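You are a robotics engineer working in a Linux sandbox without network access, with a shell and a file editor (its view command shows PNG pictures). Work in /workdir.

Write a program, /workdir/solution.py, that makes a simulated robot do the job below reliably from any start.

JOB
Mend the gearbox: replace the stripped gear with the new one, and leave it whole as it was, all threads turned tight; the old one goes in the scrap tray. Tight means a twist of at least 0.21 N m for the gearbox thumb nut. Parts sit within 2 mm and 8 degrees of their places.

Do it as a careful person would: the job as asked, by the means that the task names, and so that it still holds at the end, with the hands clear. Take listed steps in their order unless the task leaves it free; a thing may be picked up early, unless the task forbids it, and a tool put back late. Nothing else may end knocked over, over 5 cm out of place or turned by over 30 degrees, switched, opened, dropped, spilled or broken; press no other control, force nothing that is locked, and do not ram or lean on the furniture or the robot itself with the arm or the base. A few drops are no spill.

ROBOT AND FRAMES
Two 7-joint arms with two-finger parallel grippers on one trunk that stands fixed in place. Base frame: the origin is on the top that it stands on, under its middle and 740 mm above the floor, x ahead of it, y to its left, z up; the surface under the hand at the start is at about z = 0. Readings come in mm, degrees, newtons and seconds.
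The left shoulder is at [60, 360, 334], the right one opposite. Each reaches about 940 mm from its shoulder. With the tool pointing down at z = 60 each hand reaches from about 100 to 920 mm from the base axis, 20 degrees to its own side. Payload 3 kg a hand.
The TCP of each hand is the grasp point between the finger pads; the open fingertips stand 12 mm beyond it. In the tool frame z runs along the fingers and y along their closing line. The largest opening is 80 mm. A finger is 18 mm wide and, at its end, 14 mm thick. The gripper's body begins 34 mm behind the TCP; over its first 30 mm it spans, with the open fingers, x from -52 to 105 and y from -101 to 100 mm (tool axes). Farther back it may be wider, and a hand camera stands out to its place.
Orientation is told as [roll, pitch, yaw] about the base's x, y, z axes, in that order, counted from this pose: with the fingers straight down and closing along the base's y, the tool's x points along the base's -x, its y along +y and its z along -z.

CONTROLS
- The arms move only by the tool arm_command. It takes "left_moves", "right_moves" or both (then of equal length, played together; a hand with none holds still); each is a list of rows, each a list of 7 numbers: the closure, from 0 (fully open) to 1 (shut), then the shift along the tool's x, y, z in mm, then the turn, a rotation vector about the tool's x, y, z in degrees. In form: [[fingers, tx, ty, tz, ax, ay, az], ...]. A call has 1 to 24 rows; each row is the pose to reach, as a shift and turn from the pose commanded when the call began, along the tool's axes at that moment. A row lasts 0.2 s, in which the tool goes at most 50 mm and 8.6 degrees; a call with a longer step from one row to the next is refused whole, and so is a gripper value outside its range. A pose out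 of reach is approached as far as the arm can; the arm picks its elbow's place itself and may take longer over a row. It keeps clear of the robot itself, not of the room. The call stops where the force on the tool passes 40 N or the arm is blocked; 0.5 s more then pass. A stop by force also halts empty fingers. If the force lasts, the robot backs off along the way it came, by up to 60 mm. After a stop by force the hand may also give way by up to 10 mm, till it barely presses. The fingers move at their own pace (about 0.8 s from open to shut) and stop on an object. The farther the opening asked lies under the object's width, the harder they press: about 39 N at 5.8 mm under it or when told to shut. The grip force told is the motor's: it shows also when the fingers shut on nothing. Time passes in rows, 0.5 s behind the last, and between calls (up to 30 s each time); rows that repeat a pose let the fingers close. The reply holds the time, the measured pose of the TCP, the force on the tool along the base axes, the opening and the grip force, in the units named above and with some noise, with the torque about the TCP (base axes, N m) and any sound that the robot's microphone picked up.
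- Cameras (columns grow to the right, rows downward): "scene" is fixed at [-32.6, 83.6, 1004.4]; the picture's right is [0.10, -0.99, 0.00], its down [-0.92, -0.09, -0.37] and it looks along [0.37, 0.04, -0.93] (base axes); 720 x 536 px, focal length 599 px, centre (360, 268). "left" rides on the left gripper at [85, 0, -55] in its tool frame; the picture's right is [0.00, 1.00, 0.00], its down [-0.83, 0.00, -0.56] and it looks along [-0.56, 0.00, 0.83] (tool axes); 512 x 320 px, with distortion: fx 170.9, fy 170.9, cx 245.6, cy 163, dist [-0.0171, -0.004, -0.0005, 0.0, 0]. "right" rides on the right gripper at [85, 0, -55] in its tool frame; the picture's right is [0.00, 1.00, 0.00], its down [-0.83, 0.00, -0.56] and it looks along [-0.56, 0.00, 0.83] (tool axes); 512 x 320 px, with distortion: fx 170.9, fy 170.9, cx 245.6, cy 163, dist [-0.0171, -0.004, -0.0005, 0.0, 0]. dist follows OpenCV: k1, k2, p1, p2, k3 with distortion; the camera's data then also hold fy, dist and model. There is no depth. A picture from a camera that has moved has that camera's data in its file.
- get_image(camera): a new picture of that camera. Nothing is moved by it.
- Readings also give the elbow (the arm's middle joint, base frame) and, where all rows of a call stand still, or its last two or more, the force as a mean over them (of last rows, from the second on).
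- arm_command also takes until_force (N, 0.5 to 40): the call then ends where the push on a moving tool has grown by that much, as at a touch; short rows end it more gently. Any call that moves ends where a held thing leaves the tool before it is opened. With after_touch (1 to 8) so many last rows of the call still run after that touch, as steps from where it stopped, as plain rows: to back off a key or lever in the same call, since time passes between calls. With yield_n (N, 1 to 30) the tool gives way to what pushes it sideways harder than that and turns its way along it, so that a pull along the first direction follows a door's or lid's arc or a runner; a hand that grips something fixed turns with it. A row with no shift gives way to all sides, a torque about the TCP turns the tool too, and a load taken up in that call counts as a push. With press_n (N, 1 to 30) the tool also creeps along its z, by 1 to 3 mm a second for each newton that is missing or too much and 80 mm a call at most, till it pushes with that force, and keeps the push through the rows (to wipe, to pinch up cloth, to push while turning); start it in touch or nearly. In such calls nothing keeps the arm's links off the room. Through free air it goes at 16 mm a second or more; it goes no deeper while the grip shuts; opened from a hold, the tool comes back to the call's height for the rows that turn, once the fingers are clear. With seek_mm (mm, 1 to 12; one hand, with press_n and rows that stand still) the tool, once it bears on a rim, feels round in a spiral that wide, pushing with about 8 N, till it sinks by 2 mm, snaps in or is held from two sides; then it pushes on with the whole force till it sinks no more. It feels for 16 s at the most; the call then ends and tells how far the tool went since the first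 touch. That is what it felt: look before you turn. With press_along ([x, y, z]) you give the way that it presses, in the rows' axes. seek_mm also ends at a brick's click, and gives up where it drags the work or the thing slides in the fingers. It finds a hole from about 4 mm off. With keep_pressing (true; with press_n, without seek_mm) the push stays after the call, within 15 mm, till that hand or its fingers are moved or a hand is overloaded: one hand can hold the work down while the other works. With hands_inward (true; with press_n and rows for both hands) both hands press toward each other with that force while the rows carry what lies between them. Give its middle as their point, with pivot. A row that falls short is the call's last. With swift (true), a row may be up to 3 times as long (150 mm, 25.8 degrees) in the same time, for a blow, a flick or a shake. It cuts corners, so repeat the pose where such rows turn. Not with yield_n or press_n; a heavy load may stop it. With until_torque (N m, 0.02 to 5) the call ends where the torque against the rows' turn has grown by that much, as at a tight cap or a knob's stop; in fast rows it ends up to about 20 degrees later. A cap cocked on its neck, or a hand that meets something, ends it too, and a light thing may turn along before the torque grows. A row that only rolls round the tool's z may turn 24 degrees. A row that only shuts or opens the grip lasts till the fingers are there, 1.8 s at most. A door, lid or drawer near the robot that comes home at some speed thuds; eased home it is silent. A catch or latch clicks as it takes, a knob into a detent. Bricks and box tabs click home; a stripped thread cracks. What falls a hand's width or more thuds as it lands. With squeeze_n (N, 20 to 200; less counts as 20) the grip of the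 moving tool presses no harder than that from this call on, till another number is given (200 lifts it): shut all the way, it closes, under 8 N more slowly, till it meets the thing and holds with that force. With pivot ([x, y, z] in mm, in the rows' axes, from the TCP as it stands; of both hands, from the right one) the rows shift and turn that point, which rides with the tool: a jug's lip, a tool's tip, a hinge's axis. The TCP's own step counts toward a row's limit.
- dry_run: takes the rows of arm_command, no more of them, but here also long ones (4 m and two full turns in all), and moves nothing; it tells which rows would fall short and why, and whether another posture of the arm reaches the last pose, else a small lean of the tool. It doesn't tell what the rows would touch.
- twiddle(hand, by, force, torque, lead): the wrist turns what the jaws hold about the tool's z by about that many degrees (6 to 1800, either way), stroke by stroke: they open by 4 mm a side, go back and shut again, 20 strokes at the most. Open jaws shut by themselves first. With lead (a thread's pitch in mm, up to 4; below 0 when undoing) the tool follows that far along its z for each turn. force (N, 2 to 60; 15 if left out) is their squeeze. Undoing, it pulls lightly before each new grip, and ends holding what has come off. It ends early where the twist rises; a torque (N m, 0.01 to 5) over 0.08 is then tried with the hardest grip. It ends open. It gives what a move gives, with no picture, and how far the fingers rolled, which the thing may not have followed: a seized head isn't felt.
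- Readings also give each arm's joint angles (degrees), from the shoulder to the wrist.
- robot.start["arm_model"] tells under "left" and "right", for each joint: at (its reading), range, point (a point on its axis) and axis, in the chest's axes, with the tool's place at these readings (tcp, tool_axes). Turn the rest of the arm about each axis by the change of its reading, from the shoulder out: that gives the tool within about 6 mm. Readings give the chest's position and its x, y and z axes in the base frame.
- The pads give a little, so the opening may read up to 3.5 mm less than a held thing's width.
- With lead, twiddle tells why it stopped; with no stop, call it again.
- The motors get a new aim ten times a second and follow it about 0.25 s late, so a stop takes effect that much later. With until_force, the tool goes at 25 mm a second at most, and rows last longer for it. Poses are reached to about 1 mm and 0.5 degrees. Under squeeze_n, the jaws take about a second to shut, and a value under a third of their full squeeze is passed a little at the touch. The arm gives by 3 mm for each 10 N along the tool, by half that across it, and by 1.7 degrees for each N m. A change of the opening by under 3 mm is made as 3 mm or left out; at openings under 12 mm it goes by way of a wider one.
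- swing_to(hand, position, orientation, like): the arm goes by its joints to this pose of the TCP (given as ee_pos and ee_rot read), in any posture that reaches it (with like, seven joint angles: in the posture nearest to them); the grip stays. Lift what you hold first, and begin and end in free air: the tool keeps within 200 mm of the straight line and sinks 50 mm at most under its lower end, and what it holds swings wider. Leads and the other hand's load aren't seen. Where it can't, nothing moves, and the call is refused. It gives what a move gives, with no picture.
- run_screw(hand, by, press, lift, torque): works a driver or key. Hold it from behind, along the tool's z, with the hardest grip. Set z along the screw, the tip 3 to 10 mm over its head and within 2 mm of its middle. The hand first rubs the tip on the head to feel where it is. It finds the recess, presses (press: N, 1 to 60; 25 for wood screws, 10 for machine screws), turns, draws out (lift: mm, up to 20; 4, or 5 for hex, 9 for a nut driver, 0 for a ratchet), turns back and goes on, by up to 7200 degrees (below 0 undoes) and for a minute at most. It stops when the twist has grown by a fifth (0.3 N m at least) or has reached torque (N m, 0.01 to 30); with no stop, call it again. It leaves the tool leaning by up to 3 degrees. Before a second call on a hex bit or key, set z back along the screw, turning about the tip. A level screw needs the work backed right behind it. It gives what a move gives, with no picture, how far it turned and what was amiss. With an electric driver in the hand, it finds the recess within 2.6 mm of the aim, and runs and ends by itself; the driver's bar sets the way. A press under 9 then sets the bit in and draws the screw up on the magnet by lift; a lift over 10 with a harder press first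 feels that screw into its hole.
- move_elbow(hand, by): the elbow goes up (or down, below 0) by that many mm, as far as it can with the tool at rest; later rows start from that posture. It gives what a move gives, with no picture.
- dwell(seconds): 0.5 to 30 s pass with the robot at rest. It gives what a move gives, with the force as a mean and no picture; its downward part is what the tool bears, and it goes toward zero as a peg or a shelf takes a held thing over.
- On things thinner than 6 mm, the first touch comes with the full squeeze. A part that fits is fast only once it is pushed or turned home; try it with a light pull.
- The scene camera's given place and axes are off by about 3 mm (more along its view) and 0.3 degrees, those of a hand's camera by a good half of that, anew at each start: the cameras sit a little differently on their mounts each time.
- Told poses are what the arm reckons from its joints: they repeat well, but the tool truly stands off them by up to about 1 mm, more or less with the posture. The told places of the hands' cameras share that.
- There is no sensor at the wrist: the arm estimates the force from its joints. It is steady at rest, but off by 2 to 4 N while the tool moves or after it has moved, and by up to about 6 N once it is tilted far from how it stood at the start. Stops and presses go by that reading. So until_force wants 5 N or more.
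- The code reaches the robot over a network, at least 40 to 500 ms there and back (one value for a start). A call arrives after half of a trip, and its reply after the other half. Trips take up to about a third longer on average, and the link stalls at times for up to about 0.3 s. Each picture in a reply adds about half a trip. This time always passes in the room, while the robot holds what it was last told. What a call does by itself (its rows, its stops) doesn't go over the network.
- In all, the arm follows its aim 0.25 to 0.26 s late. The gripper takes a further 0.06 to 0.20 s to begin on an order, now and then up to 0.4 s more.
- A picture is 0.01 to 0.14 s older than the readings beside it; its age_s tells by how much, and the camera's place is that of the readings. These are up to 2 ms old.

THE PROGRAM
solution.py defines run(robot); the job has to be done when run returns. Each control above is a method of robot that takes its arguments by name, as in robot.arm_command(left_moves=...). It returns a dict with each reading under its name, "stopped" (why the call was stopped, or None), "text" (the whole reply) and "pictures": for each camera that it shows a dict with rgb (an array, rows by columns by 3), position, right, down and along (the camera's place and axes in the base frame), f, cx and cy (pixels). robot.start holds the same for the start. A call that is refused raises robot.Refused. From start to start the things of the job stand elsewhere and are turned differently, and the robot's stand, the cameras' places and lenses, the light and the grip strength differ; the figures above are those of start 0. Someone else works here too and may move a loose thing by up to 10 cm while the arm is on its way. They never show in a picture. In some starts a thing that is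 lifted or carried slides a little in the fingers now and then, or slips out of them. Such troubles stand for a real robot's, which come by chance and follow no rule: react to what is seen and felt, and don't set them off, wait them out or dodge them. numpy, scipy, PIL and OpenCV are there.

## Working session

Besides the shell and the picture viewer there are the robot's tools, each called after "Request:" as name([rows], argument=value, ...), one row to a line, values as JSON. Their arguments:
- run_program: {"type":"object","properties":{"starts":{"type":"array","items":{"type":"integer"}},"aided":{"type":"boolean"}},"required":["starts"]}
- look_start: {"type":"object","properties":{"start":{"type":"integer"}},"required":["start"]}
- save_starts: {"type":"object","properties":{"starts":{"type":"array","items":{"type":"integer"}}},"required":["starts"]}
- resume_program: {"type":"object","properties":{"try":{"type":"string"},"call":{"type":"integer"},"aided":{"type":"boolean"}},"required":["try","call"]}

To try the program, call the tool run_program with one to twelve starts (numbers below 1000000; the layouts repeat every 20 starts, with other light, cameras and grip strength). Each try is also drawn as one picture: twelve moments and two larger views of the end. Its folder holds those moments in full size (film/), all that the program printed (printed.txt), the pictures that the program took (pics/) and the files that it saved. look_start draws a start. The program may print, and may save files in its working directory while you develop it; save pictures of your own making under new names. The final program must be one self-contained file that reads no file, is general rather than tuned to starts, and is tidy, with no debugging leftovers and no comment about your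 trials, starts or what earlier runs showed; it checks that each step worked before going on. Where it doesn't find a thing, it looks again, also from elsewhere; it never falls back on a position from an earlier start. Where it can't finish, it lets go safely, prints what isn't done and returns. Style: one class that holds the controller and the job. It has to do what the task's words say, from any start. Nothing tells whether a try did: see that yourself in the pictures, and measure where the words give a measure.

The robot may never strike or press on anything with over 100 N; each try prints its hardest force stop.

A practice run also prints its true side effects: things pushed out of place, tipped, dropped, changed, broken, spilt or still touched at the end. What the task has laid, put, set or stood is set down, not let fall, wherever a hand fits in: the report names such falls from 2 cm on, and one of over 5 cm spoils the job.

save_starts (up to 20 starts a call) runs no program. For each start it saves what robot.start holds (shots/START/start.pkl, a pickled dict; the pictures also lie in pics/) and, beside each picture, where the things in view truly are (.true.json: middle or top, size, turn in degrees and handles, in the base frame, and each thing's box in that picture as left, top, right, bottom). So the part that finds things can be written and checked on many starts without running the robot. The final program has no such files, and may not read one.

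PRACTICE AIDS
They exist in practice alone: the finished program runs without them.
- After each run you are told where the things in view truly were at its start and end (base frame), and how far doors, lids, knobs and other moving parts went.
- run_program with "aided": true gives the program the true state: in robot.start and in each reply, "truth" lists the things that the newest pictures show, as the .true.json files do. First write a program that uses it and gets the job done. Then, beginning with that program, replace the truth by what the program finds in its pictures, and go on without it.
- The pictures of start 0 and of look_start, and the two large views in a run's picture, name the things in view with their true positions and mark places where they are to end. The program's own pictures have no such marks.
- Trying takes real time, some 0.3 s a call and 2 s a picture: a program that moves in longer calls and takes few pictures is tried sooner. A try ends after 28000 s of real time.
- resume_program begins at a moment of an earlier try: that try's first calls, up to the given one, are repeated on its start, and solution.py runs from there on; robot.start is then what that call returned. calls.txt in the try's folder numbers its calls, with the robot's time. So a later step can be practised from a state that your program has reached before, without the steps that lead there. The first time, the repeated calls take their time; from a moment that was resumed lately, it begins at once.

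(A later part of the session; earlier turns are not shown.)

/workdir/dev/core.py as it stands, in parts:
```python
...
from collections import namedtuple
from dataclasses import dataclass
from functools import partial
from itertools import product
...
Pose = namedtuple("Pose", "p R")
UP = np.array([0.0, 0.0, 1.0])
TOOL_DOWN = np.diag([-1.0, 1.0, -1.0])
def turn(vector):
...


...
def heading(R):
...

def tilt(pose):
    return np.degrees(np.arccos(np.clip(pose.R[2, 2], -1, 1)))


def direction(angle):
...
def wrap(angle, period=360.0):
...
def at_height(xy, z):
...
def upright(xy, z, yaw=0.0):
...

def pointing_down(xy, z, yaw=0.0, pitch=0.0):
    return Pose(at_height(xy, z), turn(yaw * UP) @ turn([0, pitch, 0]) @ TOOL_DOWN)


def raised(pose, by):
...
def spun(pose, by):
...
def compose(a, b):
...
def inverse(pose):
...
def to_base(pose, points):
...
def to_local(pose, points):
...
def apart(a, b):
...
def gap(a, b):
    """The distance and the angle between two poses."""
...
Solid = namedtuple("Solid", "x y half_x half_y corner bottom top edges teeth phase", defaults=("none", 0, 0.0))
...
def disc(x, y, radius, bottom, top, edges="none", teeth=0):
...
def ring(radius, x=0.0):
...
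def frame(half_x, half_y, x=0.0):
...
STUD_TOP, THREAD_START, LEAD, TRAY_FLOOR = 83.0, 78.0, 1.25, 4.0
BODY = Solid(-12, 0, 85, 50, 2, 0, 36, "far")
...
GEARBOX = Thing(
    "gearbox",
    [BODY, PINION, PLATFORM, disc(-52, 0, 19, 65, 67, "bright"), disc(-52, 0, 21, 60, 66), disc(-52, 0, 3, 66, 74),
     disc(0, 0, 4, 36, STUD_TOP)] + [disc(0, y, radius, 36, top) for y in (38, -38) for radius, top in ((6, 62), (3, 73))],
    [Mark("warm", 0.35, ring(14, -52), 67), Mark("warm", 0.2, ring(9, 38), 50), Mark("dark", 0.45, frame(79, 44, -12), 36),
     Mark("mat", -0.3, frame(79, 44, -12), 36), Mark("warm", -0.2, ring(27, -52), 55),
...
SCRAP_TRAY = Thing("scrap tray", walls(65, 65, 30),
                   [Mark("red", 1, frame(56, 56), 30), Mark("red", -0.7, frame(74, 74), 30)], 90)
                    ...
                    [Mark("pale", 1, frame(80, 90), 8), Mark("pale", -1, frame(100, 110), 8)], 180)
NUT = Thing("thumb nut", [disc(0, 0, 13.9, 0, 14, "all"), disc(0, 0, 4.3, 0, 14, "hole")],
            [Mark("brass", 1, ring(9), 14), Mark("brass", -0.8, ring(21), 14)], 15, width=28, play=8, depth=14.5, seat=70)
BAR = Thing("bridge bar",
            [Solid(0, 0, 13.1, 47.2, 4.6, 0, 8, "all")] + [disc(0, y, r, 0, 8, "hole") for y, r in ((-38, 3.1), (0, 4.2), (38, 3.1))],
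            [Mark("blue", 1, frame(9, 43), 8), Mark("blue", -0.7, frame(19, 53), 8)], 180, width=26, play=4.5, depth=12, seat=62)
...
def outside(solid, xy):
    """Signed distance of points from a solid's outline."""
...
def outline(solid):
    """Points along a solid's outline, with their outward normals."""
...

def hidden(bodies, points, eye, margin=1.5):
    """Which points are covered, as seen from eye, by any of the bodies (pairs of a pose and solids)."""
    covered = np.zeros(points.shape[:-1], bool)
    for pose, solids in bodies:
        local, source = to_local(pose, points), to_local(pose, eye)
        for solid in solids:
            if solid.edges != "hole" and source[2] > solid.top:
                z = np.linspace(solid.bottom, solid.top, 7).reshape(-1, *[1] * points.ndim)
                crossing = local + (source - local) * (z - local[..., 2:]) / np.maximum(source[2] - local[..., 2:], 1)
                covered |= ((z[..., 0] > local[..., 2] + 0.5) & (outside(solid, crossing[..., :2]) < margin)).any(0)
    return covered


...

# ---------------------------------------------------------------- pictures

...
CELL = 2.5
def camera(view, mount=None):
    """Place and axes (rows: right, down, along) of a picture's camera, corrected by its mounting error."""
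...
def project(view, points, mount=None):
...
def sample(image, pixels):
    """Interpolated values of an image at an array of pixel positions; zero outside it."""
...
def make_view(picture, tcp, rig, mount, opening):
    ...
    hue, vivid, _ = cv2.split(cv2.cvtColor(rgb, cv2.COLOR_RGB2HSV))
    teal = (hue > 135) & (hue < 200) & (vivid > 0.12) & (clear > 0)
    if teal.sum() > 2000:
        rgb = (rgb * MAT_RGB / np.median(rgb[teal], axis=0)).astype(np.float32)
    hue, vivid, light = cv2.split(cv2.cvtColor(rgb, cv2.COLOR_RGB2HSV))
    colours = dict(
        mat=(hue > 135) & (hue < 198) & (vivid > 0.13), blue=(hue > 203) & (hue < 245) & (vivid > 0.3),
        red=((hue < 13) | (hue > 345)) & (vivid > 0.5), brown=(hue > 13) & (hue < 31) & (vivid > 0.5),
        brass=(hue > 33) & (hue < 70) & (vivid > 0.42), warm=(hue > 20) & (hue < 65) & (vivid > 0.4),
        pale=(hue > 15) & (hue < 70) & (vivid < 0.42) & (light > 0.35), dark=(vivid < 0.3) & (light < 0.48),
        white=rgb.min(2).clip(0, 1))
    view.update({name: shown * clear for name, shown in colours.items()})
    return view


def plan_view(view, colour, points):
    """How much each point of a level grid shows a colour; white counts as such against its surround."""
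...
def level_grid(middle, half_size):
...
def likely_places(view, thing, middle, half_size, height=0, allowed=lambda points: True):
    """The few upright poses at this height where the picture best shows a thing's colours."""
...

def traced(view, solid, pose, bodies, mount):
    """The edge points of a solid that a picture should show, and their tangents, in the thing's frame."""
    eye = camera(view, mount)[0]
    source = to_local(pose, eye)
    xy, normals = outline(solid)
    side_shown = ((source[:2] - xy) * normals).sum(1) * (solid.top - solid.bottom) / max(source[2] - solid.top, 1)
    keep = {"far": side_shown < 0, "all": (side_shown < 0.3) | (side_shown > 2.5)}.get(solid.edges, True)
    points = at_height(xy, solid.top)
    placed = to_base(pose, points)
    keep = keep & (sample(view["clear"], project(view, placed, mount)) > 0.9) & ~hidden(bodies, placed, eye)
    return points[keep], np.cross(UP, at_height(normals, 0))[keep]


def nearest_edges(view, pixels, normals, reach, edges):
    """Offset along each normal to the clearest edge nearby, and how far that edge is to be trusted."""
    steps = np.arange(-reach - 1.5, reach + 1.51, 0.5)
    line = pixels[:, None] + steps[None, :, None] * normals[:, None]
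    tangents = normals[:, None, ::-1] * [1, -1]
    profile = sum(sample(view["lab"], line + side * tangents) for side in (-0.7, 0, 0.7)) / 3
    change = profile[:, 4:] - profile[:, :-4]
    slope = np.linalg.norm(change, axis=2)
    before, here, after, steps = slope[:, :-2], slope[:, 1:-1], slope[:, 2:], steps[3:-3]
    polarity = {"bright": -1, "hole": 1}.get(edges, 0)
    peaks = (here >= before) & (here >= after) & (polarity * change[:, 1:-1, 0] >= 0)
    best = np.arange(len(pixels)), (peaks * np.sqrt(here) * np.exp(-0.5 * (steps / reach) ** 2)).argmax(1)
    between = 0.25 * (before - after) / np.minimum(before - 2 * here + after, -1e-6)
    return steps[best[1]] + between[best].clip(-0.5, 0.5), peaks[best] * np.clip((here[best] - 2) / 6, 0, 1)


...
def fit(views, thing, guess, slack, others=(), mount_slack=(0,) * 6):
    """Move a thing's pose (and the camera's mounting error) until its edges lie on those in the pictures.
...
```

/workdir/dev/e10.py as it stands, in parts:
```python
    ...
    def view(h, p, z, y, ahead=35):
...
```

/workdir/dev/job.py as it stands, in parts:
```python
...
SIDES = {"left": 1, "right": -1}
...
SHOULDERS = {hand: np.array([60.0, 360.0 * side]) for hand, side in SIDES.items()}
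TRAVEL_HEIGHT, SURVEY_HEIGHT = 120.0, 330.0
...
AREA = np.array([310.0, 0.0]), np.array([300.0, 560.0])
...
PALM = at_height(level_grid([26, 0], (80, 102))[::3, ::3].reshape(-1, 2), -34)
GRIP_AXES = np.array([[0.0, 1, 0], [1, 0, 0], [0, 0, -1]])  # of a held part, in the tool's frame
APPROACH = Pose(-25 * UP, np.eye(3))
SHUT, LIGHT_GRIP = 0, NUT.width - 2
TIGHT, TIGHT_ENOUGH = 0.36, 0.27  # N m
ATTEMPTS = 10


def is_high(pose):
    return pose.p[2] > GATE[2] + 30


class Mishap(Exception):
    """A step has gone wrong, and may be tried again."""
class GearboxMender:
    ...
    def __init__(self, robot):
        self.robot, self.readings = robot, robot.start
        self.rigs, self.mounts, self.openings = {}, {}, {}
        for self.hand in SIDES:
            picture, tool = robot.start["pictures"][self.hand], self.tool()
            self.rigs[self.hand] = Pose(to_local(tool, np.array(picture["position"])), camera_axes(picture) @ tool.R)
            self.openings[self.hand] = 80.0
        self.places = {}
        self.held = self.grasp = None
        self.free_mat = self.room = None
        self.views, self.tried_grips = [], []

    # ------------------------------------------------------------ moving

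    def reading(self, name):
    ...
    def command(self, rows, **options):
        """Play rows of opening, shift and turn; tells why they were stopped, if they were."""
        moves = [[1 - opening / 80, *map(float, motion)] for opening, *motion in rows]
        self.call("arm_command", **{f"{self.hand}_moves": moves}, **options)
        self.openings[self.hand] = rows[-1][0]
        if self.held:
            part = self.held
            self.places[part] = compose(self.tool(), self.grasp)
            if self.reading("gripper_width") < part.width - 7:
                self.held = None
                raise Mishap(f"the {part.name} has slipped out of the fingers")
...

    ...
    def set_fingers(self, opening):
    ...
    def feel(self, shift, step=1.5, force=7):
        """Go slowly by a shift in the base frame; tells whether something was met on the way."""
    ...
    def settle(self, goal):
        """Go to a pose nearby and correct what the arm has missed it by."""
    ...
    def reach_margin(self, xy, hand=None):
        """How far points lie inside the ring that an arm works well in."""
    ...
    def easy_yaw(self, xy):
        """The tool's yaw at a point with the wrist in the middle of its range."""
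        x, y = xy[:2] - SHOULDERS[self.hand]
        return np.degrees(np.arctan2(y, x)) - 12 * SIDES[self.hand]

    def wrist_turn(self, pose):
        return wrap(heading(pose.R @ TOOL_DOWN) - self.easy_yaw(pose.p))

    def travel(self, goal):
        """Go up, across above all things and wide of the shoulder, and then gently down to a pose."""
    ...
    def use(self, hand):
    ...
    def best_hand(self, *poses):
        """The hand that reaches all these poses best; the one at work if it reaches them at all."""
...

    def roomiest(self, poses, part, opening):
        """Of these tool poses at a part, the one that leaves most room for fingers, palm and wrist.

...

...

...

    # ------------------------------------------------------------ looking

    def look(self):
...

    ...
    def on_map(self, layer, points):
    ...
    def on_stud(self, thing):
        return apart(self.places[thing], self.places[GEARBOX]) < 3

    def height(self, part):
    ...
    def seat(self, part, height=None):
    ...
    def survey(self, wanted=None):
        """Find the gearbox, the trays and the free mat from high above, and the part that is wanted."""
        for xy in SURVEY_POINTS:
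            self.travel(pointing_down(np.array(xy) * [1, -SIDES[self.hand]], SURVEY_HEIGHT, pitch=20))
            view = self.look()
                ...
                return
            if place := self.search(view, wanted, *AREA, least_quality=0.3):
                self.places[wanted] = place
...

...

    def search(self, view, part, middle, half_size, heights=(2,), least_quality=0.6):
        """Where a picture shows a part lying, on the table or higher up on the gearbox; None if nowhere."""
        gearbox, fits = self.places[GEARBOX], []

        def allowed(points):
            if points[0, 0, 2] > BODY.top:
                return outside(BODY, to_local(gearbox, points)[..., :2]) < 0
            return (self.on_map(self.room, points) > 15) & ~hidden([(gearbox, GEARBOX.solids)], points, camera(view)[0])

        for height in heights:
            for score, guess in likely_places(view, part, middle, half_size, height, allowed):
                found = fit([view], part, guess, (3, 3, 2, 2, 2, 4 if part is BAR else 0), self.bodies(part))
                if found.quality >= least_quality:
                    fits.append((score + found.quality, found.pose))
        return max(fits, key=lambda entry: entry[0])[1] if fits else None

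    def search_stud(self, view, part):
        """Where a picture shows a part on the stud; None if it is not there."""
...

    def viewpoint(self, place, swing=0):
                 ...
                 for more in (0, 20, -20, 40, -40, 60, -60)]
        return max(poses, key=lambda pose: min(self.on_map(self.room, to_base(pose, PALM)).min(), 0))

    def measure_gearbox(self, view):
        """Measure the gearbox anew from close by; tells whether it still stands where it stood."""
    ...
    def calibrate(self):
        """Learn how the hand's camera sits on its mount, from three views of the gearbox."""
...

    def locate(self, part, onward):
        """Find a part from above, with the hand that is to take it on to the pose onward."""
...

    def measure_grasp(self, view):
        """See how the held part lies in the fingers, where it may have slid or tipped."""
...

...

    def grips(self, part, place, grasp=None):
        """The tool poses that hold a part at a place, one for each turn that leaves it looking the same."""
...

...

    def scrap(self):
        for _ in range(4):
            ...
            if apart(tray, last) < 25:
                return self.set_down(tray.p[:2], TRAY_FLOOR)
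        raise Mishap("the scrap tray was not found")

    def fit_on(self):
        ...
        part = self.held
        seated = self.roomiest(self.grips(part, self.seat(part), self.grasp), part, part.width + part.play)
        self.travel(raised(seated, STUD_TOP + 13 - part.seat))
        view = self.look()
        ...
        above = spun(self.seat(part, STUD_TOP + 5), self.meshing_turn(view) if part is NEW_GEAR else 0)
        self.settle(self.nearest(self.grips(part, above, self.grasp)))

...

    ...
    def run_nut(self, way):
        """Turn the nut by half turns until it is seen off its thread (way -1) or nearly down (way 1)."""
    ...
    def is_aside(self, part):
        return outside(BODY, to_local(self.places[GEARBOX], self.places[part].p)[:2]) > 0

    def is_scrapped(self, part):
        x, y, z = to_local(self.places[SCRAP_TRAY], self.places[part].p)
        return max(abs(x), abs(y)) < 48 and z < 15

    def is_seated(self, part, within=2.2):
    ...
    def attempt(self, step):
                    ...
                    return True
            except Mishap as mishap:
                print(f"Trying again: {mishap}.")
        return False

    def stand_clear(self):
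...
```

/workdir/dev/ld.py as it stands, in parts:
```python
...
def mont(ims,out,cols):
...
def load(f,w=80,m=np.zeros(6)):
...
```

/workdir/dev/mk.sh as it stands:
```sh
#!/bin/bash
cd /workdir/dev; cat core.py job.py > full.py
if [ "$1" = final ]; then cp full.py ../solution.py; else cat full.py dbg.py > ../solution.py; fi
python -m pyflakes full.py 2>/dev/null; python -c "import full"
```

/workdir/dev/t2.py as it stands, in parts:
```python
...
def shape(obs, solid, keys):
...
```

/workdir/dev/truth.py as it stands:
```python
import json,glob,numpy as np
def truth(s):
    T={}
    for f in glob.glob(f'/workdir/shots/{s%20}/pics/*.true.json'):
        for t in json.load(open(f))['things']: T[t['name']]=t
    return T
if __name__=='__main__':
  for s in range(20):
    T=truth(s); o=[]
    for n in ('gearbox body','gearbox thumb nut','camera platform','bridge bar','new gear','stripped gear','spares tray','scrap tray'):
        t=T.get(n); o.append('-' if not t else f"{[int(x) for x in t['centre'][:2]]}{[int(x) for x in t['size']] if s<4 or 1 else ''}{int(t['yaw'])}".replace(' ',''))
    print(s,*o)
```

```bash
cd /workdir/dev && python - <<'EOF'
s=open('core.py').read()
def rep(a,b):
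    global s
    assert s.count(a)==1,(s.count(a),a)
    s=s.replace(a,b)
rep("from dataclasses import dataclass\n","from dataclasses import dataclass, replace\n")
rep('''[disc(0, 0, 13.9, 0, 14, "all"), disc(0, 0, 4.3, 0, 14, "hole")],''','''[disc(0, 0, 8, 0, 4, "all"), disc(0, 0, 4.3, 0, 14, "hole"), disc(0, 0, 13.9, 4, 14, "all")],''')
rep('''[Solid(0, 0, 13.1, 47.2, 4.6, 0, 8, "all")] + [disc(0, y, r, 0, 8, "hole") for y, r in ((-38, 3.1), (0, 4.2), (38, 3.1))],''',
    '''[disc(0, y, r, 0, 8, "hole") for y, r in ((-38, 3.1), (0, 4.2), (38, 3.1))] + [Solid(0, 0, 13.1, 47.2, 4.6, 0, 8, "all")],''')
a=s.index('def hidden('); b=s.index('# ---------------------------------------------------------------- pictures')
s=s[:a]+'''def skin(part):
    """Points round the faces of a part."""
    return np.concatenate([at_height(outline(solid._replace(teeth=0))[0][::2], z)
                           for solid in part.solids if solid.edges != "hole" for z in (solid.bottom, solid.top)])


def lowest(part, place):
    return to_base(place, skin(part))[:, 2].min()


def two_faced(part):
    """A part with the edges of its undersides too, which show when it lies askew."""
    return replace(part, solids=[solid._replace(bottom=solid.top, top=solid.bottom) for solid in part.solids] + part.solids)


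def hidden(bodies, points, eye, margin=1.5):
    """Which points are covered, as seen from eye, by any of the bodies (pairs of a pose and solids)."""
    covered = np.zeros(points.shape[:-1], bool)
    for pose, solids in bodies:
        local, source = to_local(pose, points), to_local(pose, eye)
        rise = source[2] - local[..., 2] + 1e-6
        for solid in solids:
            if solid.edges != "hole":
                z = np.linspace(solid.bottom, solid.top, 7).reshape(-1, *[1] * rise.ndim)
                share = (z - local[..., 2]) / rise
                crossing = local[..., :2] + (source - local)[..., :2] * share[..., None]
                covered |= ((share * np.abs(rise) > 0.5) & (share < 1) & (outside(solid, crossing) < margin)).any(0)
    return covered


def clearance(bodies, points):
    """The distance of each point from the nearest of the bodies, which count as filled down to the table."""
    least = np.full(points.shape[:-1], np.inf)
    for pose, solids in bodies:
        local = to_local(pose, points)
        for solid in solids:
            least = np.minimum(least, np.maximum(outside(solid, local[..., :2]), local[..., 2] - solid.top))
    return least


'''+s[b:]
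a=s.index('def traced('); b=s.index('def nearest_edges(')
s=s[:a]+'''def likely_poses(views, part, middle, bodies, count=400):
    """Poses of any tilt, best first, that lay a part inside the space where all pictures show its colour."""
    grid = level_grid(middle, (130, 130))
    cells = np.stack([at_height(grid, z) for z in np.arange(0, 115, CELL)], 2)
    space = np.stack([np.mean([plan_view(view, part.marks[0].colour, cells[:, :, k]) for view in views], 0)
                      for k in range(cells.shape[2])], 2)
    space[clearance(bodies, cells) < -1] = -1
    space = ndimage.gaussian_filter(space, 0.6)
    centre = skin(part).mean(0)
    spokes = 0.9 * (skin(part) - centre)

    def rate(p, R):
        points = p[:, None] + spokes @ R.transpose(0, 2, 1)
        return ndimage.map_coordinates(space, np.moveaxis(points - cells[0, 0, 0], -1, 0) / CELL, order=1, cval=-1).mean(1)

    random, dense = np.random.default_rng(0), ndimage.gaussian_filter(space, 2)
    p, R = random.choice(cells[dense >= dense.max() - 0.2], count), turn(random.normal(0, 180, (count, 3)))
    scores = rate(p, R)
    for size in np.linspace(1, 0.1, 80):
        new_p, new_R = p + random.normal(0, 5 * size, (count, 3)), turn(random.normal(0, 20 * size, (count, 3))) @ R
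        new_scores = rate(new_p, new_R)
        better = new_scores > scores
        p[better], R[better], scores[better] = new_p[better], new_R[better], new_scores[better]
    return [(scores[k], Pose(p[k] - R[k] @ centre, R[k])) for k in np.argsort(-scores) if scores[k] > 0.4]


def traced(view, solid, pose, bodies, mount):
    """The edge points of a solid that a picture should show, and their tangents, in the thing's frame."""
    eye = camera(view, mount)[0]
    source = to_local(pose, eye)
    xy, normals = outline(solid)
    steepness = (source[2] - solid.top + 1e-6) / (solid.top - solid.bottom)
    side_shown = ((source[:2] - xy) * normals).sum(1) / abs(steepness)
    if steepness > 0:
        keep = {"far": side_shown < 0, "all": (side_shown < 0.3) | (side_shown > 2.5)}.get(solid.edges, True)
    else:
        keep = (side_shown > 2.5) & (solid.edges != "hole") & (solid.teeth == 0)
    points, beside = at_height(xy, solid.top), at_height(xy + 1.6 * normals * (steepness < 0), solid.top)
    keep = keep & (sample(view["clear"], project(view, to_base(pose, points), mount)) > 0.9)
    keep &= ~hidden(bodies, to_base(pose, beside), eye)
    return points[keep], np.cross(UP, at_height(normals, 0))[keep]


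'''+s[b:]
open('core.py','w').write(s)
EOF
cat > t21.py <<'EOF'
from ld import *
import time
P='/workdir/runs/016_start4/pics/'
views=[load(P+f'{n}_right.png',42) for n in (188,190,192,197)]
gb=upright([308,-131],0,99); bodies=[(gb,GEARBOX.solids),(upright([344,127],0,-108),SCRAP_TRAY.solids)]
t=time.time(); c=likely_poses(views[1:],NUT,np.array([197,17]),bodies); print(time.time()-t,len(c))
M=two_faced(NUT); res=[]
for sc,g in c[:30]:
    f=fit(views[1:],M,g,(4,4,4,20,20,0),bodies); res.append((f.quality,sc,g,f.pose))
print(time.time()-t)
for q,sc,g,p in sorted(res,key=lambda r:-r[0])[:14]: print('%.2f %.2f'%(q,sc),g.R[:,2],'->',to_base(p,7*UP),p.R[:,2],'low %.1f'%lowest(NUT,p))
EOF
python t21.py
```

```text
0.9293584823608398 400
7.678589820861816
0.55 0.86 [0.37 0.89 0.28] -> [198.9   41.93  15.19] [0.25 0.94 0.24] low 1.0
0.54 0.85 [0.22 0.96 0.19] -> [199.    41.8   15.59] [0.25 0.94 0.25] low 1.4
0.53 0.85 [0.17 0.95 0.26] -> [198.53  41.97  15.39] [0.24 0.94 0.24] low 1.2
0.53 0.85 [0.28 0.89 0.35] -> [198.87  41.94  15.13] [0.24 0.94 0.24] low 0.9
0.53 0.85 [0.18 0.91 0.37] -> [198.63  42.02  15.19] [0.24 0.94 0.24] low 1.0
0.53 0.86 [0.32 0.88 0.34] -> [199.21  41.98  14.83] [0.25 0.94 0.24] low 0.6
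0.53 0.86 [0.34 0.9  0.27] -> [198.81  41.89  15.42] [0.25 0.94 0.25] low 1.2
0.52 0.85 [0.29 0.92 0.27] -> [199.5  41.9  14.8] [0.26 0.93 0.24] low 0.6
0.52 0.85 [0.39 0.84 0.38] -> [200.76  41.68  14.38] [0.28 0.93 0.25] low 0.2
0.52 0.85 [0.29 0.92 0.27] -> [198.63  41.95  15.36] [0.24 0.94 0.24] low 1.2
0.52 0.86 [0.27 0.9  0.33] -> [199.14  41.92  14.99] [0.25 0.94 0.24] low 0.8
0.52 0.85 [0.42 0.86 0.28] -> [200.07  41.89  14.34] [0.27 0.93 0.24] low 0.2
0.52 0.85 [0.11 0.89 0.43] -> [199.    42.01  14.81] [0.24 0.94 0.25] low 0.7
0.52 0.85 [0.33 0.91 0.25] -> [199.46  41.96  14.73] [0.26 0.93 0.24] low 0.6
```

```bash
cd /workdir/dev && grep "fit gearbox 3" ../runs/016_start4/log.txt | head -2 | cut -c1-200; cat > t21.py <<'EOF'
from ld import *
import time,re,ast
P='/workdir/runs/016_start4/pics/'
m=np.array(ast.literal_eval(re.findall(r'(\[[^\[]*\])\s*$',[l for l in open(P+'../log.txt') if 'fit gearbox 3' in l][1])[0]))
views=[load(P+f'{n}_right.png',42,m) for n in (190,192,197)]
gb=upright([308,-131],0,99); bodies=[(gb,GEARBOX.solids),(upright([344,127],0,-108),SCRAP_TRAY.solids)]
t=time.time(); c=likely_poses(views,NUT,np.array([197,17]),bodies); print(time.time()-t,len(c))
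M=two_faced(NUT); res=[]
for sc,g in c[:5]:
    f=fit(views,M,g,(4,4,4,20,20,0),bodies); res.append((f.quality,sc,g,f.pose))
print(time.time()-t)
res.sort(key=lambda r:-r[0])
for q,sc,g,p in res[:4]: print('%.2f %.2f'%(q,sc),g.R[:,2],'->',to_base(p,7*UP),p.R[:,2],'low %.1f'%lowest(NUT,p))
def ov(v,M,pose,sc=8):
    px=np.concatenate([project(v,to_base(pose,traced(v,s,pose,[(pose,M.solids)],None)[0])) for s in M.solids if s.edges!='none'])
    c=px.mean(0).astype(int); x0,y0=np.maximum(c-25,0)
    im=cv2.resize(v['rgb'][y0:y0+50,x0:x0+50],None,fx=sc,fy=sc,interpolation=cv2.INTER_CUBIC).copy()
    for p in px: cv2.circle(im,tuple(np.round((p-[x0,y0]+.5)*sc-.5).astype(int)),2,(255,0,255),-1)
    return im
mont([ov(v,M,res[0][3]) for v in views],'/tmp/a.png',3)
EOF
python t21.py
```

```text
      fit gearbox 3 q 0.97 [ 308.1 -131.     0.1] yaw 99.0 tilt 0.0 | from [ 304.9 -132.5    0. ] yaw 98.7 tilt 0.0 [-0.5, 1.57, 1.41, -0.29, 0.05, 0.05]
      fit gearbox 3 q 0.97 [ 308.1 -131.     0.2] yaw 99.0 tilt 0.0 | from [ 308.1 -131.     0.1] yaw 99.0 tilt 0.0 [-0.5, 1.61, 1.35, -0.29, 0.06, 0.05]
0.8755640983581543 400
1.9873974323272705
0.50 0.84 [0.33 0.87 0.36] -> [202.33  42.85  15.76] [0.27 0.94 0.23] low 1.5
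0.50 0.84 [0.29 0.88 0.37] -> [202.33  42.83  15.79] [0.27 0.94 0.23] low 1.7
0.50 0.84 [0.3  0.89 0.34] -> [201.14  43.14  15.86] [0.25 0.94 0.23] low 1.6
0.49 0.84 [0.31 0.88 0.37] -> [203.32  42.68  14.84] [0.31 0.93 0.21] low 0.7
```

View /tmp/a.png

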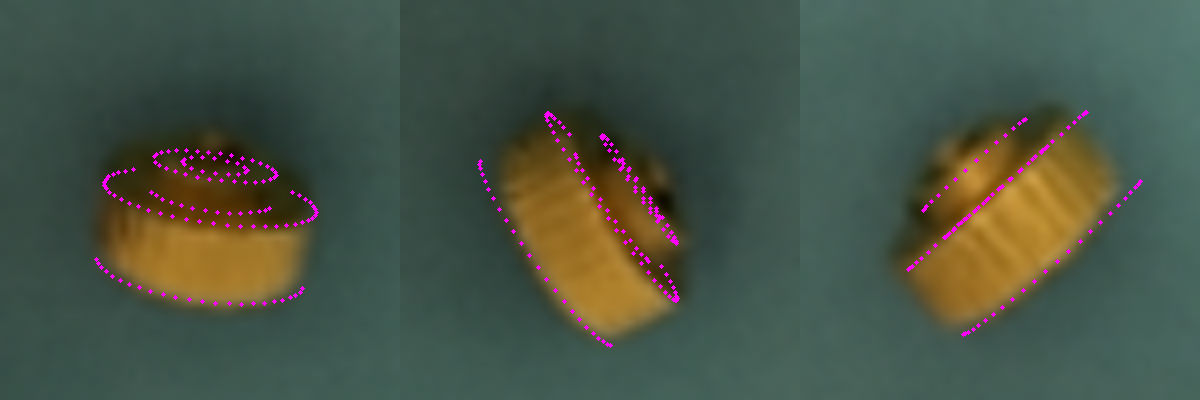

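```bash
cd /workdir/dev && cat >> t21.py <<'EOF'
views=[load(P+f'{n}_right.png',42,m) for n in (188,190,192)]
for rc,hc in ((8,4),(7,4),(9,4),(8,5),(8,3)):
  N=replace(NUT,solids=[disc(0, 0, rc, 0, hc, "all"), disc(0, 0, 4.3, 0, 14, "hole"), disc(0, 0, 13.9, hc, 14, "all")]); M=two_faced(N)
  for sgn in (1,-1):
    a=sgn*np.array([.27,.96,0]); a/=np.linalg.norm(a); x=np.cross(UP,a); R=np.stack([x,np.cross(a,x),a],1)
    f=fit(views,M,Pose(np.array([203,42,14])-(7 if sgn>0 else 11)*a,R),(4,1,4,2,20,0),bodies); p=f.pose
    print(rc,hc,sgn,'%.2f'%f.quality,to_base(p,7*UP),p.R[:,2],'low %.1f'%lowest(NUT,p))
    if (rc,hc,sgn)==(8,4,1): mont([ov(v,M,p) for v in views],'/tmp/a.png',3)
EOF
python t21.py | tail -10
```

```text
8 4 1 0.58 [202.41  41.08  14.71] [0.32 0.95 0.04] low 0.7
8 4 -1 0.64 [203.64  45.04  14.08] [-0.31 -0.95 -0.02] low 0.1
7 4 1 0.67 [202.12  41.15  14.48] [0.31 0.95 0.04] low 0.5
7 4 -1 0.62 [203.64  45.32  14.  ] [-0.31 -0.95 -0.03] low -0.1
9 4 1 0.52 [202.71  41.36  14.33] [0.32 0.95 0.05] low 0.3
9 4 -1 0.63 [203.8   44.78  14.14] [-0.33 -0.94 -0.01] low 0.2
8 5 1 0.55 [202.37  40.83  14.04] [0.3  0.95 0.05] low 0.0
8 5 -1 0.58 [203.46  45.51  13.78] [-0.29 -0.96 -0.03] low -0.3
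8 3 1 0.52 [202.85  41.36  13.94] [0.36 0.93 0.  ] low 0.1
8 3 -1 0.57 [204.16  44.25  13.84] [-0.36 -0.93 -0.01] low -0.1
```

View /tmp/a.png

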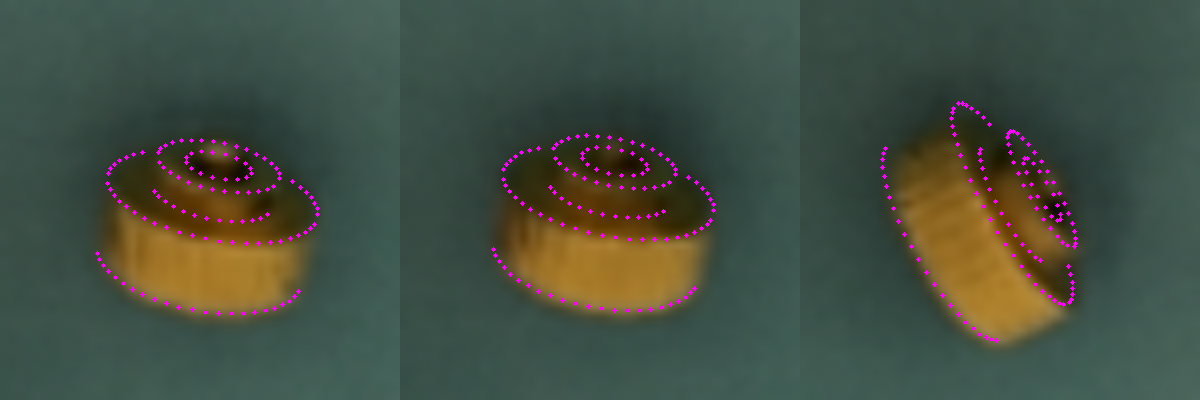

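```bash
cd /workdir && python dev/lg.py 016_start4 158 172 s | grep -v "^ #.* n[0-9]" | cut -c1-110; cd dev; cat > t22.py <<'EOF'
from ld import *
P='/workdir/runs/016_start4/pics/'
ims=[]
for n,(x,y) in ((190,(218,115)),(192,(200,108)),(197,(220,92))):
    v=load(P+f'{n}_right.png',42); rgb=v['rgb'][y:y+50,x:x+50].astype(np.float32)/255
    h,s,l=cv2.split(cv2.cvtColor(cv2.GaussianBlur(rgb,(0,0),.6),cv2.COLOR_RGB2HSV))
    for m in (rgb,np.dstack([v['brass'][y:y+50,x:x+50]]*3),np.dstack([(h>25)&(h<115)&(s>.42)]*3)):
        ims.append(cv2.resize((m*255).astype(np.uint8),None,fx=3,fy=3,interpolation=cv2.INTER_NEAREST))
mont(ims,'/tmp/a.png',9)
EOF
python t22.py
```

```text
 #159 look right w 36.0 tcp [348.0,-51.5,331.3] 
 fit gearbox 1 q 0.85 [308.5 -132.2 -0. ] yaw 99.1 tilt 0.0 
 fit thumb nut 1 q 0.37 [206.3 44.9 2.3] yaw 0.0 tilt 0.6 
 #161 look right w 36.0 tcp [227.6,58.0,119.8] 
 fit thumb nut 1 q 0.17 [203. 38.5 1.3] yaw 0.0 tilt 0.3 
> survey thumb nut 
 #163 look right w 36.0 tcp [349.7,-50.0,330.3] 
 fit gearbox 1 q 0.86 [308.6 -132.3 -0. ] yaw 99.0 tilt 0.0 
 fit thumb nut 1 q 0.20 [206. 43.5 2.1] yaw 0.0 tilt 0.5 
 #165 look right w 36.0 tcp [349.1,120.6,329.5] 
 fit gearbox 1 q 0.89 [308.6 -132. -0. ] yaw 99.1 tilt 0.0 
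 fit thumb nut 1 q 0.48 [204.8 43. 1.2] yaw 0.0 tilt 0.6 
 #167 look right w 36.0 tcp [208.0,67.2,120.5] 
 fit thumb nut 1 q 0.42 [203.4 38.6 1.3] yaw 0.0 tilt 0.2 
!! MISHAP the thumb nut was not found 
> tighten 
> bring thumb nut gearbox 
> locate thumb nut 
 #169 look right w 36.0 tcp [208.9,67.9,119.8] 
 fit thumb nut 1 q 0.28 [203.9 39.9 1.5] yaw 0.0 tilt 0.1 
 #171 look right w 36.0 tcp [207.8,67.7,120.0] 
 fit thumb nut 1 q 0.42 [203.5 38.8 1.5] yaw 0.0 tilt 0.2 
```

View /tmp/a.png

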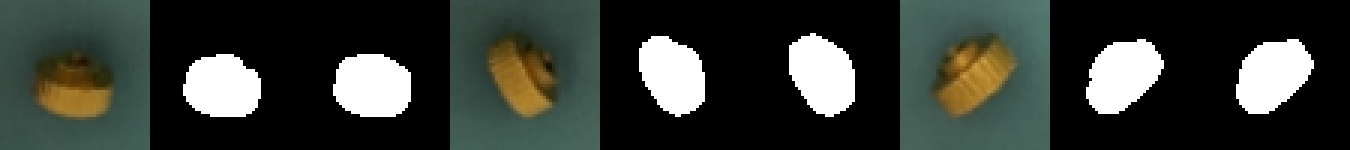

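```bash
cd /workdir/dev && python - <<'EOF'
s=open('core.py').read()
def rep(a,b):
    global s
    assert s.count(a)==1,(s.count(a),a)
    s=s.replace(a,b)
rep('''    return [(scores[k], Pose(p[k] - R[k] @ centre, R[k])) for k in np.argsort(-scores) if scores[k] > 0.4]
''','''    poses = []
    while len(poses) < 10 and scores.max() > 0.4:
        k = scores.argmax()
        poses.append((scores[k], Pose(p[k] - R[k] @ centre, R[k])))
        scores[(np.linalg.norm(p - p[k], axis=1) < 12) & (R[:, :, 2] @ R[k, :, 2] > 0.9)] = 0
    return poses
''')
rep('''    centre = skin(part).mean(0)
''','''    centre = rim_centre(part)
''')
rep('''def lowest(part, place):''','''def rim_centre(part):
    """The middle of a part's widest solid, which is its last."""
    return (part.solids[-1].bottom + part.solids[-1].top) / 2 * UP


def lowest(part, place):''')
rep('''brass=(hue > 33) & (hue < 70)''','''brass=(hue > 33) & (hue < 100)''')
rep('''def pointing_down(xy, z, yaw=0.0, pitch=0.0):
    return Pose(at_height(xy, z), turn(yaw * UP) @ turn([0, pitch, 0]) @ TOOL_DOWN)''','''def pointing_down(xy, z, yaw=0.0, lean=(0, 0)):
    """A tool pose; lean is its roll and its pitch, which raises the camera's side."""
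    return Pose(at_height(xy, z), turn(yaw * UP) @ turn([*lean, 0]) @ TOOL_DOWN)''')
rep('''def tilt(pose):''','''def bearing(vector):
    return np.degrees(np.arctan2(vector[1], vector[0]))


def tilt(pose):''')
open('core.py','w').write(s)

s=open('job.py').read()
a=s.index('PALM = '); b=s.index('SHUT, LIGHT_GRIP')
s=s[:a]+'''GRIP_AXES = np.array([[0.0, 1, 0], [1, 0, 0], [0, 0, -1]])  # of a part held upright, in the tool's frame
PITCHES = range(-36, 61, 4)
APPROACH = 25.0
'''+s[b:]
rep('''def is_high(pose):''','''# Points on the palm, the camera and the wrist, in the tool's frame.
HAND = np.array([[x, y, np.interp(x, (-52, -44, 72, 105), (-45, -34, -34, -56))]
                 for x in np.linspace(-52, 105, 22) for y in np.linspace(-101, 101, 28)]
                + [[*xy, z] for xy in ring(56) for z in range(-220, -60, 20)])

# A tool pose, the pose and the width that a part has in the fingers there, and how welcome that is.
Grip = namedtuple("Grip", "tool grasp width bonus")


def fingertips(opening):
    return np.array([[x, side * (opening / 2 + y), 12] for x in (-9, -3, 3, 9) for y in (0, 7, 14) for side in (1, -1)])


def is_high(pose):''')
rep('''        self.held = self.grasp = None
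''','''        self.held = self.grasp = self.width = None
''')
rep('''        self.views, self.tried_grips = [], []
''','''        self.views, self.tried_grips = [], []
        self.in_doubt = False  # whether the part at hand may have tumbled
''')
rep('''< part.width - 7:''','''< self.width - 5:''')
rep('''        x, y = xy[:2] - SHOULDERS[self.hand]
        return np.degrees(np.arctan2(y, x)) - 12 * SIDES[self.hand]

    def wrist_turn(self, pose):
        return wrap(heading(pose.R @ TOOL_DOWN) - self.easy_yaw(pose.p))
''','''        return bearing(xy[:2] - SHOULDERS[self.hand]) - 12 * SIDES[self.hand]

    def wrist_turn(self, pose):
        """How far a pose is turned from the easy yaw; the wrist goes farther one way than the other."""
        middle = -33 * SIDES[self.hand]
        return middle + wrap(heading(pose.R @ TOOL_DOWN) - self.easy_yaw(pose.p) - middle)

    def strain(self, pose):
        """How awkward a pose is for the wrist, which turns within limits and leans best away from the shoulder."""
        turned = -SIDES[self.hand] * self.wrist_turn(pose)
        outward, sideways, _ = np.degrees(-pose.R[:, 2]) @ turn(bearing(pose.p[:2] - SHOULDERS[self.hand]) * UP)
        return (np.interp(turned, (-147, -115, -97, -67, 0, 67, 97, 185, 213), (600, 130, 35, 4, 0, 4, 35, 75, 600))
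                + 8 * max(-outward - 6, 0) + 0.04 * sideways ** 2)
''')
a=s.index('    def roomiest('); b=s.index('    # ------------------------------------------------------------ looking')
s=s[:a]+'''    def roomiest(self, grips, part, play):
        """Of these grips on a part, the one that leaves most room for fingers, palm and wrist."""
        bodies = self.bodies(part)

        def merit(grip):
            hand = to_base(grip.tool, HAND)
            hand_gap = min(4 * (clearance(bodies, hand).min() - 8), self.on_map(self.room, hand).min() - 10)
            finger_gap = clearance(bodies, to_base(grip.tool, fingertips(grip.width + play))).min()
            failures = sum(max(gap(grip.tool, tried)) < 20 for tried in self.tried_grips)
            return (np.interp(finger_gap, (-30, -1, 6), (-1500, -84, 0)) + np.interp(hand_gap, (-300, -10, 15), (-4450, -100, 0))
                    - self.strain(grip.tool) - 40 * failures + grip.bonus)

        return max(grips, key=merit)

'''+s[b:]
rep('''        return apart(self.places[thing], self.places[GEARBOX]) < 3
''','''        return apart(self.places[thing], self.places[GEARBOX]) < 3 and tilt(self.places[thing]) < 6
''')
rep('SURVEY_HEIGHT, pitch=20)','SURVEY_HEIGHT, lean=(0, 20))')
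rep('least_quality=0.3)','least_quality=0.2)')
rep('''    def search_stud(self''','''    def search_askew(self, views, part):
        """Where pictures from several sides show a part, whichever way up it lies; None if nowhere."""
        bodies, fits = self.bodies(part), []
        for score, guess in likely_poses(views, part, self.places[part].p[:2], bodies):
            pose, quality, _ = fit(views, two_faced(part), guess, (4, 4, 4, 15, 15, 10 if part is BAR else 0), bodies)
            points = to_base(pose, skin(part))
            support = min(points[:, 2].min(), clearance(bodies, points).min())
            if quality > 0.3:
                fits.append((2 * score + quality - 0.03 * max(abs(support - 1) - 1, 0), pose))
        if not fits:
            return None
        pose = max(fits, key=lambda entry: entry[0])[1]
        return compose(pose, Pose(2 * rim_centre(BAR), turn([0, 180, 0]))) if part is BAR and tilt(pose) > 90 else pose

    def search_stud(self''')
rep('to_base(pose, PALM)).min(), 0))','to_base(pose, HAND)).min(), 0))')
a=s.index('    def locate('); b=s.index('    def measure_grasp(')
s=s[:a]+'''    def examine(self, part):
        """Look for a part round its last place, from three sides if need be; None if it is not there."""
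        self.views = []
        for swing in (0, 70, -70):
            self.travel(self.viewpoint(self.places[part], swing))
            view = self.look()
            self.views.append(view)
            near_gearbox = apart(self.places[part], self.places[GEARBOX]) < 100
            if near_gearbox and not self.measure_gearbox(view):
                raise Mishap("the gearbox has been moved")
            place = self.search_stud(view, part) if near_gearbox else None
            if not place and not self.in_doubt:
                place = self.search(view, part, self.places[part].p[:2], (150, 150))
            if place:
                return place
        return self.search_askew(self.views, part)

    def locate(self, part, onward):
        """Find a part from above, with the hand that is to take it on to the pose onward."""
        if part not in self.places:
            self.survey(part)
        for _ in range(3):
            hand, margin = self.best_hand(self.places[part], onward)
            self.use(hand if margin >= 0 else self.best_hand(self.places[part])[0])
            if self.hand not in self.mounts and self.reach_margin(self.places[GEARBOX].p) >= 0:
                self.calibrate()
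            place, last = self.examine(part), self.places[part]
            if not place:
                self.survey(part)
                continue
            change = heading(place.R.T @ last.R)
            self.places[part] = spun(place, change - wrap(change, part.period))
            if apart(place, last) < 40:
                self.in_doubt = tilt(place) > 5
                return
        raise Mishap(f"the {part.name} was not found")

'''+s[b:]
rep('''    def search(self, view, part, middle, half_size, heights=(2,), least_quality=0.6):
        """Where a picture shows a part lying, on the table or higher up on the gearbox; None if nowhere."""
        gearbox, fits = self.places[GEARBOX], []

        def allowed(points):
            if points[0, 0, 2] > BODY.top:
                return outside(BODY, to_local(gearbox, points)[..., :2]) < 0
            return (self.on_map(self.room, points) > 15) & ~hidden([(gearbox, GEARBOX.solids)], points, camera(view)[0])

        for height in heights:
            for score, guess in likely_places(view, part, middle, half_size, height, allowed):
                found = fit([view], part, guess, (3, 3, 2, 2, 2, 4 if part is BAR else 0), self.bodies(part))
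                if found.quality >= least_quality:
                    fits.append((score + found.quality, found.pose))
''','''    def search(self, view, part, middle, half_size, least_quality=0.6):
        """Where a picture shows a part lying upright on the table; None if nowhere."""
        gearbox, fits = (self.places[GEARBOX], GEARBOX.solids), []

        def allowed(points):
            return (self.on_map(self.room, points) > 10) & ~hidden([gearbox], points, camera(view)[0])

        for score, guess in likely_places(view, part, middle, half_size, 2, allowed):
            found = fit([view], part, guess, (3, 3, 2, 2, 2, 4 if part is BAR else 0), self.bodies(part))
            if found.quality >= least_quality:
                fits.append((score + found.quality, found.pose))
''')
a=s.index('    def grips(self'); b=s.index('    def scrap(self')
s=s[:a]+'''    def plain_grips(self, part, place, grasp=None):
        """The grips along a part's axis, one for each turn that leaves it looking the same."""
        grasp = grasp or Pose(part.depth * UP, GRIP_AXES)
        return [Grip(compose(spun(place, yaw), inverse(grasp)), grasp, part.width, 150 * (part is BAR and yaw == 0))
                for yaw in np.arange(0, 360, part.period)]

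    def rim_grips(self, part, place):
        """The grips across the rim of a loose part, which are the better the more they lean toward its top."""
        centre, foot, grips = to_base(place, rim_centre(part)), lowest(part, place), []
        if part is BAR or 8 < tilt(place) < 172:
            yaws = bearing(place.R[:, 1 if part is BAR else 2]) + np.array([0, 180])
        else:
            yaws = range(0, 360, 15)
        for yaw, pitch in product(yaws, PITCHES):
            tool = compose(pointing_down(centre[:2], centre[2], yaw, (0, pitch)), Pose(-4 * UP, np.eye(3)))
            tool = raised(tool, max(foot + 2 - to_base(tool, fingertips(0))[:, 2].min(), 0))
            if to_base(tool, HAND)[:, 2].min() > min(foot, TRAY_FLOOR) + 2:
                grasp = compose(inverse(tool), place)
                grips.append(Grip(tool, grasp, 2 * part.solids[-1].half_x, -80 - 2 * (180 - tilt(grasp))))
        return grips

    def ways_to_grip(self, part):
        place = self.places[part]
        plain = self.plain_grips(part, place) if tilt(place) < 35 else []
        return plain if self.on_stud(part) else plain + self.rim_grips(part, place)

    def nearest(self, grips, pose):
        return min(grips, key=lambda grip: sum(gap(grip.tool, pose)))

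    def reach_for(self, part):
        """Set the open fingers round a part, after a last look at it from close by; tells the grip."""
        on_stud, askew = self.on_stud(part), tilt(self.places[part]) > 35
        play = part.play if on_stud else 14
        grip = self.roomiest(self.ways_to_grip(part), part, play)
        self.tried_grips.append(grip.tool)
        self.set_fingers(grip.width + play)
        self.travel(raised(grip.tool, APPROACH))
        view = self.look()
        if on_stud and not self.measure_gearbox(view):
            raise Mishap("the gearbox has been moved")
        if not on_stud and not askew:
            place, quality, _ = fit([*self.views, view], part, self.places[part], (3, 3, 5, 4, 4, 3 if part is BAR else 0),
                                    self.bodies(part))
            if quality < 0.6:
                raise Mishap(f"the {part.name} is no longer where it was")
            self.places[part] = place if tilt(place) > 5 else upright(place.p[:2], max(place.p[2], 0), heading(place.R))
        grip = self.nearest([way for way in self.ways_to_grip(part) if way.width == grip.width], grip.tool)
        self.settle(raised(grip.tool, APPROACH))
        self.feel(-APPROACH * UP, step=2.5, force=8)
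        if self.tool().p[2] > grip.tool.p[2] + 3.5:
            raise Mishap(f"the fingers met something beside the {part.name}")
        return grip

    def pick(self, part):
        grip = self.reach_for(part)
        if part is NUT and self.on_stud(part):
            self.run_nut(-1)
        self.set_fingers(SHUT)
        self.width = self.reading("gripper_width")
        if not (6 if self.in_doubt else grip.width - 4) < self.width < grip.width + 1.5:
            raise Mishap(f"the fingers did not close well on the {part.name}")
        along, _, depth = to_local(self.tool(), self.places[part].p)
        self.held, self.grasp, self.tried_grips = part, Pose(np.array([along, 0, depth]), grip.grasp.R), []
        self.lift()

    def lift(self):
        """Draw the held part straight up, off the gearbox or off the table."""
        part = self.held
        foot = lowest(part, self.places[part])
        if self.feel((STUD_TOP + 6 - foot if foot > BODY.top - 5 else 15) * UP, step=3, force=12):
            self.release()
            raise Mishap(f"the {part.name} is stuck")

    def release(self):
        part, self.held = self.held, None
        self.set_fingers(self.width + 1 + part.play)

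    def ways_to_set_down(self, spots, floor):
        """The held part's grips at these spots (pairs of a bonus and a point), the better the more upright it is."""
        part, tools = self.held, []
        for lean in [(0, pitch) for pitch in PITCHES] + [(22, 0), (-22, 0)]:
            tool = pointing_down([0, 0], 0, 0, lean)
            tool = raised(tool, floor - lowest(part, compose(tool, self.grasp)))
            if lean == (0, 0) or to_base(tool, HAND)[:, 2].min() > floor + 1.5:
                tools.append((tilt(compose(tool, self.grasp)), lean, tool))
        unleant = next(askew for askew, lean, _ in tools if lean == (0, 0))
        grips = []
        for (askew, _, tool), (bonus, xy), yaw in product(tools, spots, range(0, 360, 15)):
            if askew <= unleant:
                goal = compose(upright(xy, 0, yaw), tool)
                change = heading(self.places[GEARBOX].R.T @ goal.R @ self.grasp.R)
                keeps_ends = 75 * direction(change)[0] * (part is BAR)
                grips.append(Grip(goal, self.grasp, self.width, bonus + keeps_ends - 3 * askew))
        return grips

    def set_down(self, spots, floor):
        part = self.held
        goal = self.roomiest(self.ways_to_set_down(spots, floor), part, part.play).tool
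        self.travel(raised(goal, TRAVEL_HEIGHT - goal.p[2]))
        if not self.feel((goal.p[2] + 14 - TRAVEL_HEIGHT) * UP, step=5, force=10):
            self.feel(-20 * UP)
        if self.tool().p[2] > goal.p[2] + 13:
            self.tried_grips.append(goal)
            self.survey()
            raise Mishap(f"something is in the way where the {part.name} was to lie")
        self.release()

    def park(self, onward=GEARBOX):
        """Set the held part down on free mat, in reach of the hand that is to take it onward."""
        grid, gearbox = level_grid(*AREA)[::8, ::8].reshape(-1, 2), self.places[GEARBOX]
        from_gearbox = outside(BODY, to_local(gearbox, at_height(grid, 0))[:, :2])
        margins = [self.on_map(self.free_mat, grid) - (60 if self.held is BAR else 40), self.on_map(self.room, grid) - 105,
                   from_gearbox - 90]
        margins += [self.reach_margin(grid, hand) - 20 for hand in (self.hand, self.best_hand(self.places[onward])[0])]
        margins += [np.linalg.norm(grid - shoulder, axis=1) - 230 for shoulder in SHOULDERS.values()]
        margins += [np.linalg.norm(grid - place.p[:2], axis=1) - 100
                    for thing, place in self.places.items() if thing is not self.held]
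        merit = np.min(margins, axis=0).clip(None, 8) - 0.06 * from_gearbox
        self.set_down([(5 * merit[k], grid[k]) for k in np.argsort(-merit)[:10]], 0)

'''+s[b:]
rep('return self.set_down(tray.p[:2], TRAY_FLOOR)','return self.set_down([(0, tray.p[:2])], TRAY_FLOOR)')
rep('''        seated = self.roomiest(self.grips(part, self.seat(part), self.grasp), part, part.width + part.play)
''','''        if self.width > part.width + 3 or gap(self.grasp, Pose(UP, GRIP_AXES))[1] > 20:
            return self.park()
        seated = self.roomiest(self.plain_grips(part, self.seat(part), self.grasp), part, part.play).tool
''')
rep('''        self.settle(self.nearest(self.grips(part, above, self.grasp)))''','''        self.settle(self.nearest(self.plain_grips(part, above, self.grasp), self.tool()).tool)''')
rep('''        return outside(BODY, to_local(self.places[GEARBOX], self.places[part].p)[:2]) > 0
''','''        place = self.places[part]
        return outside(BODY, to_local(self.places[GEARBOX], place.p)[:2]) > 0 and tilt(place) < 10
''')
rep('''        return max(abs(x), abs(y)) < 48 and z < 15
''','''        return max(abs(x), abs(y)) < 48 and z < 32
''')
rep('''            except Mishap as mishap:
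                print(f"Trying again: {mishap}.")
''','''            except Mishap as mishap:
                print(f"Trying again: {mishap}.")
                self.in_doubt = True
''')
rep('ATTEMPTS = 10','ATTEMPTS = 14')
open('job.py','w').write(s)
EOF
./mk.sh; grep -n "part.width\|NUT.width" job.py
```

```text
16:SHUT, LIGHT_GRIP = 0, NUT.width - 2
395:        return [Grip(compose(spun(place, yaw), inverse(grasp)), grasp, part.width, 150 * (part is BAR and yaw == 0))
528:        if self.width > part.width + 3 or gap(self.grasp, Pose(UP, GRIP_AXES))[1] > 20:
561:        opening = NUT.width + NUT.play
606:            self.set_fingers(NUT.width + NUT.play)
647:        elif self.openings[self.hand] < NUT.width:
648:            self.set_fingers(NUT.width + NUT.play)
```

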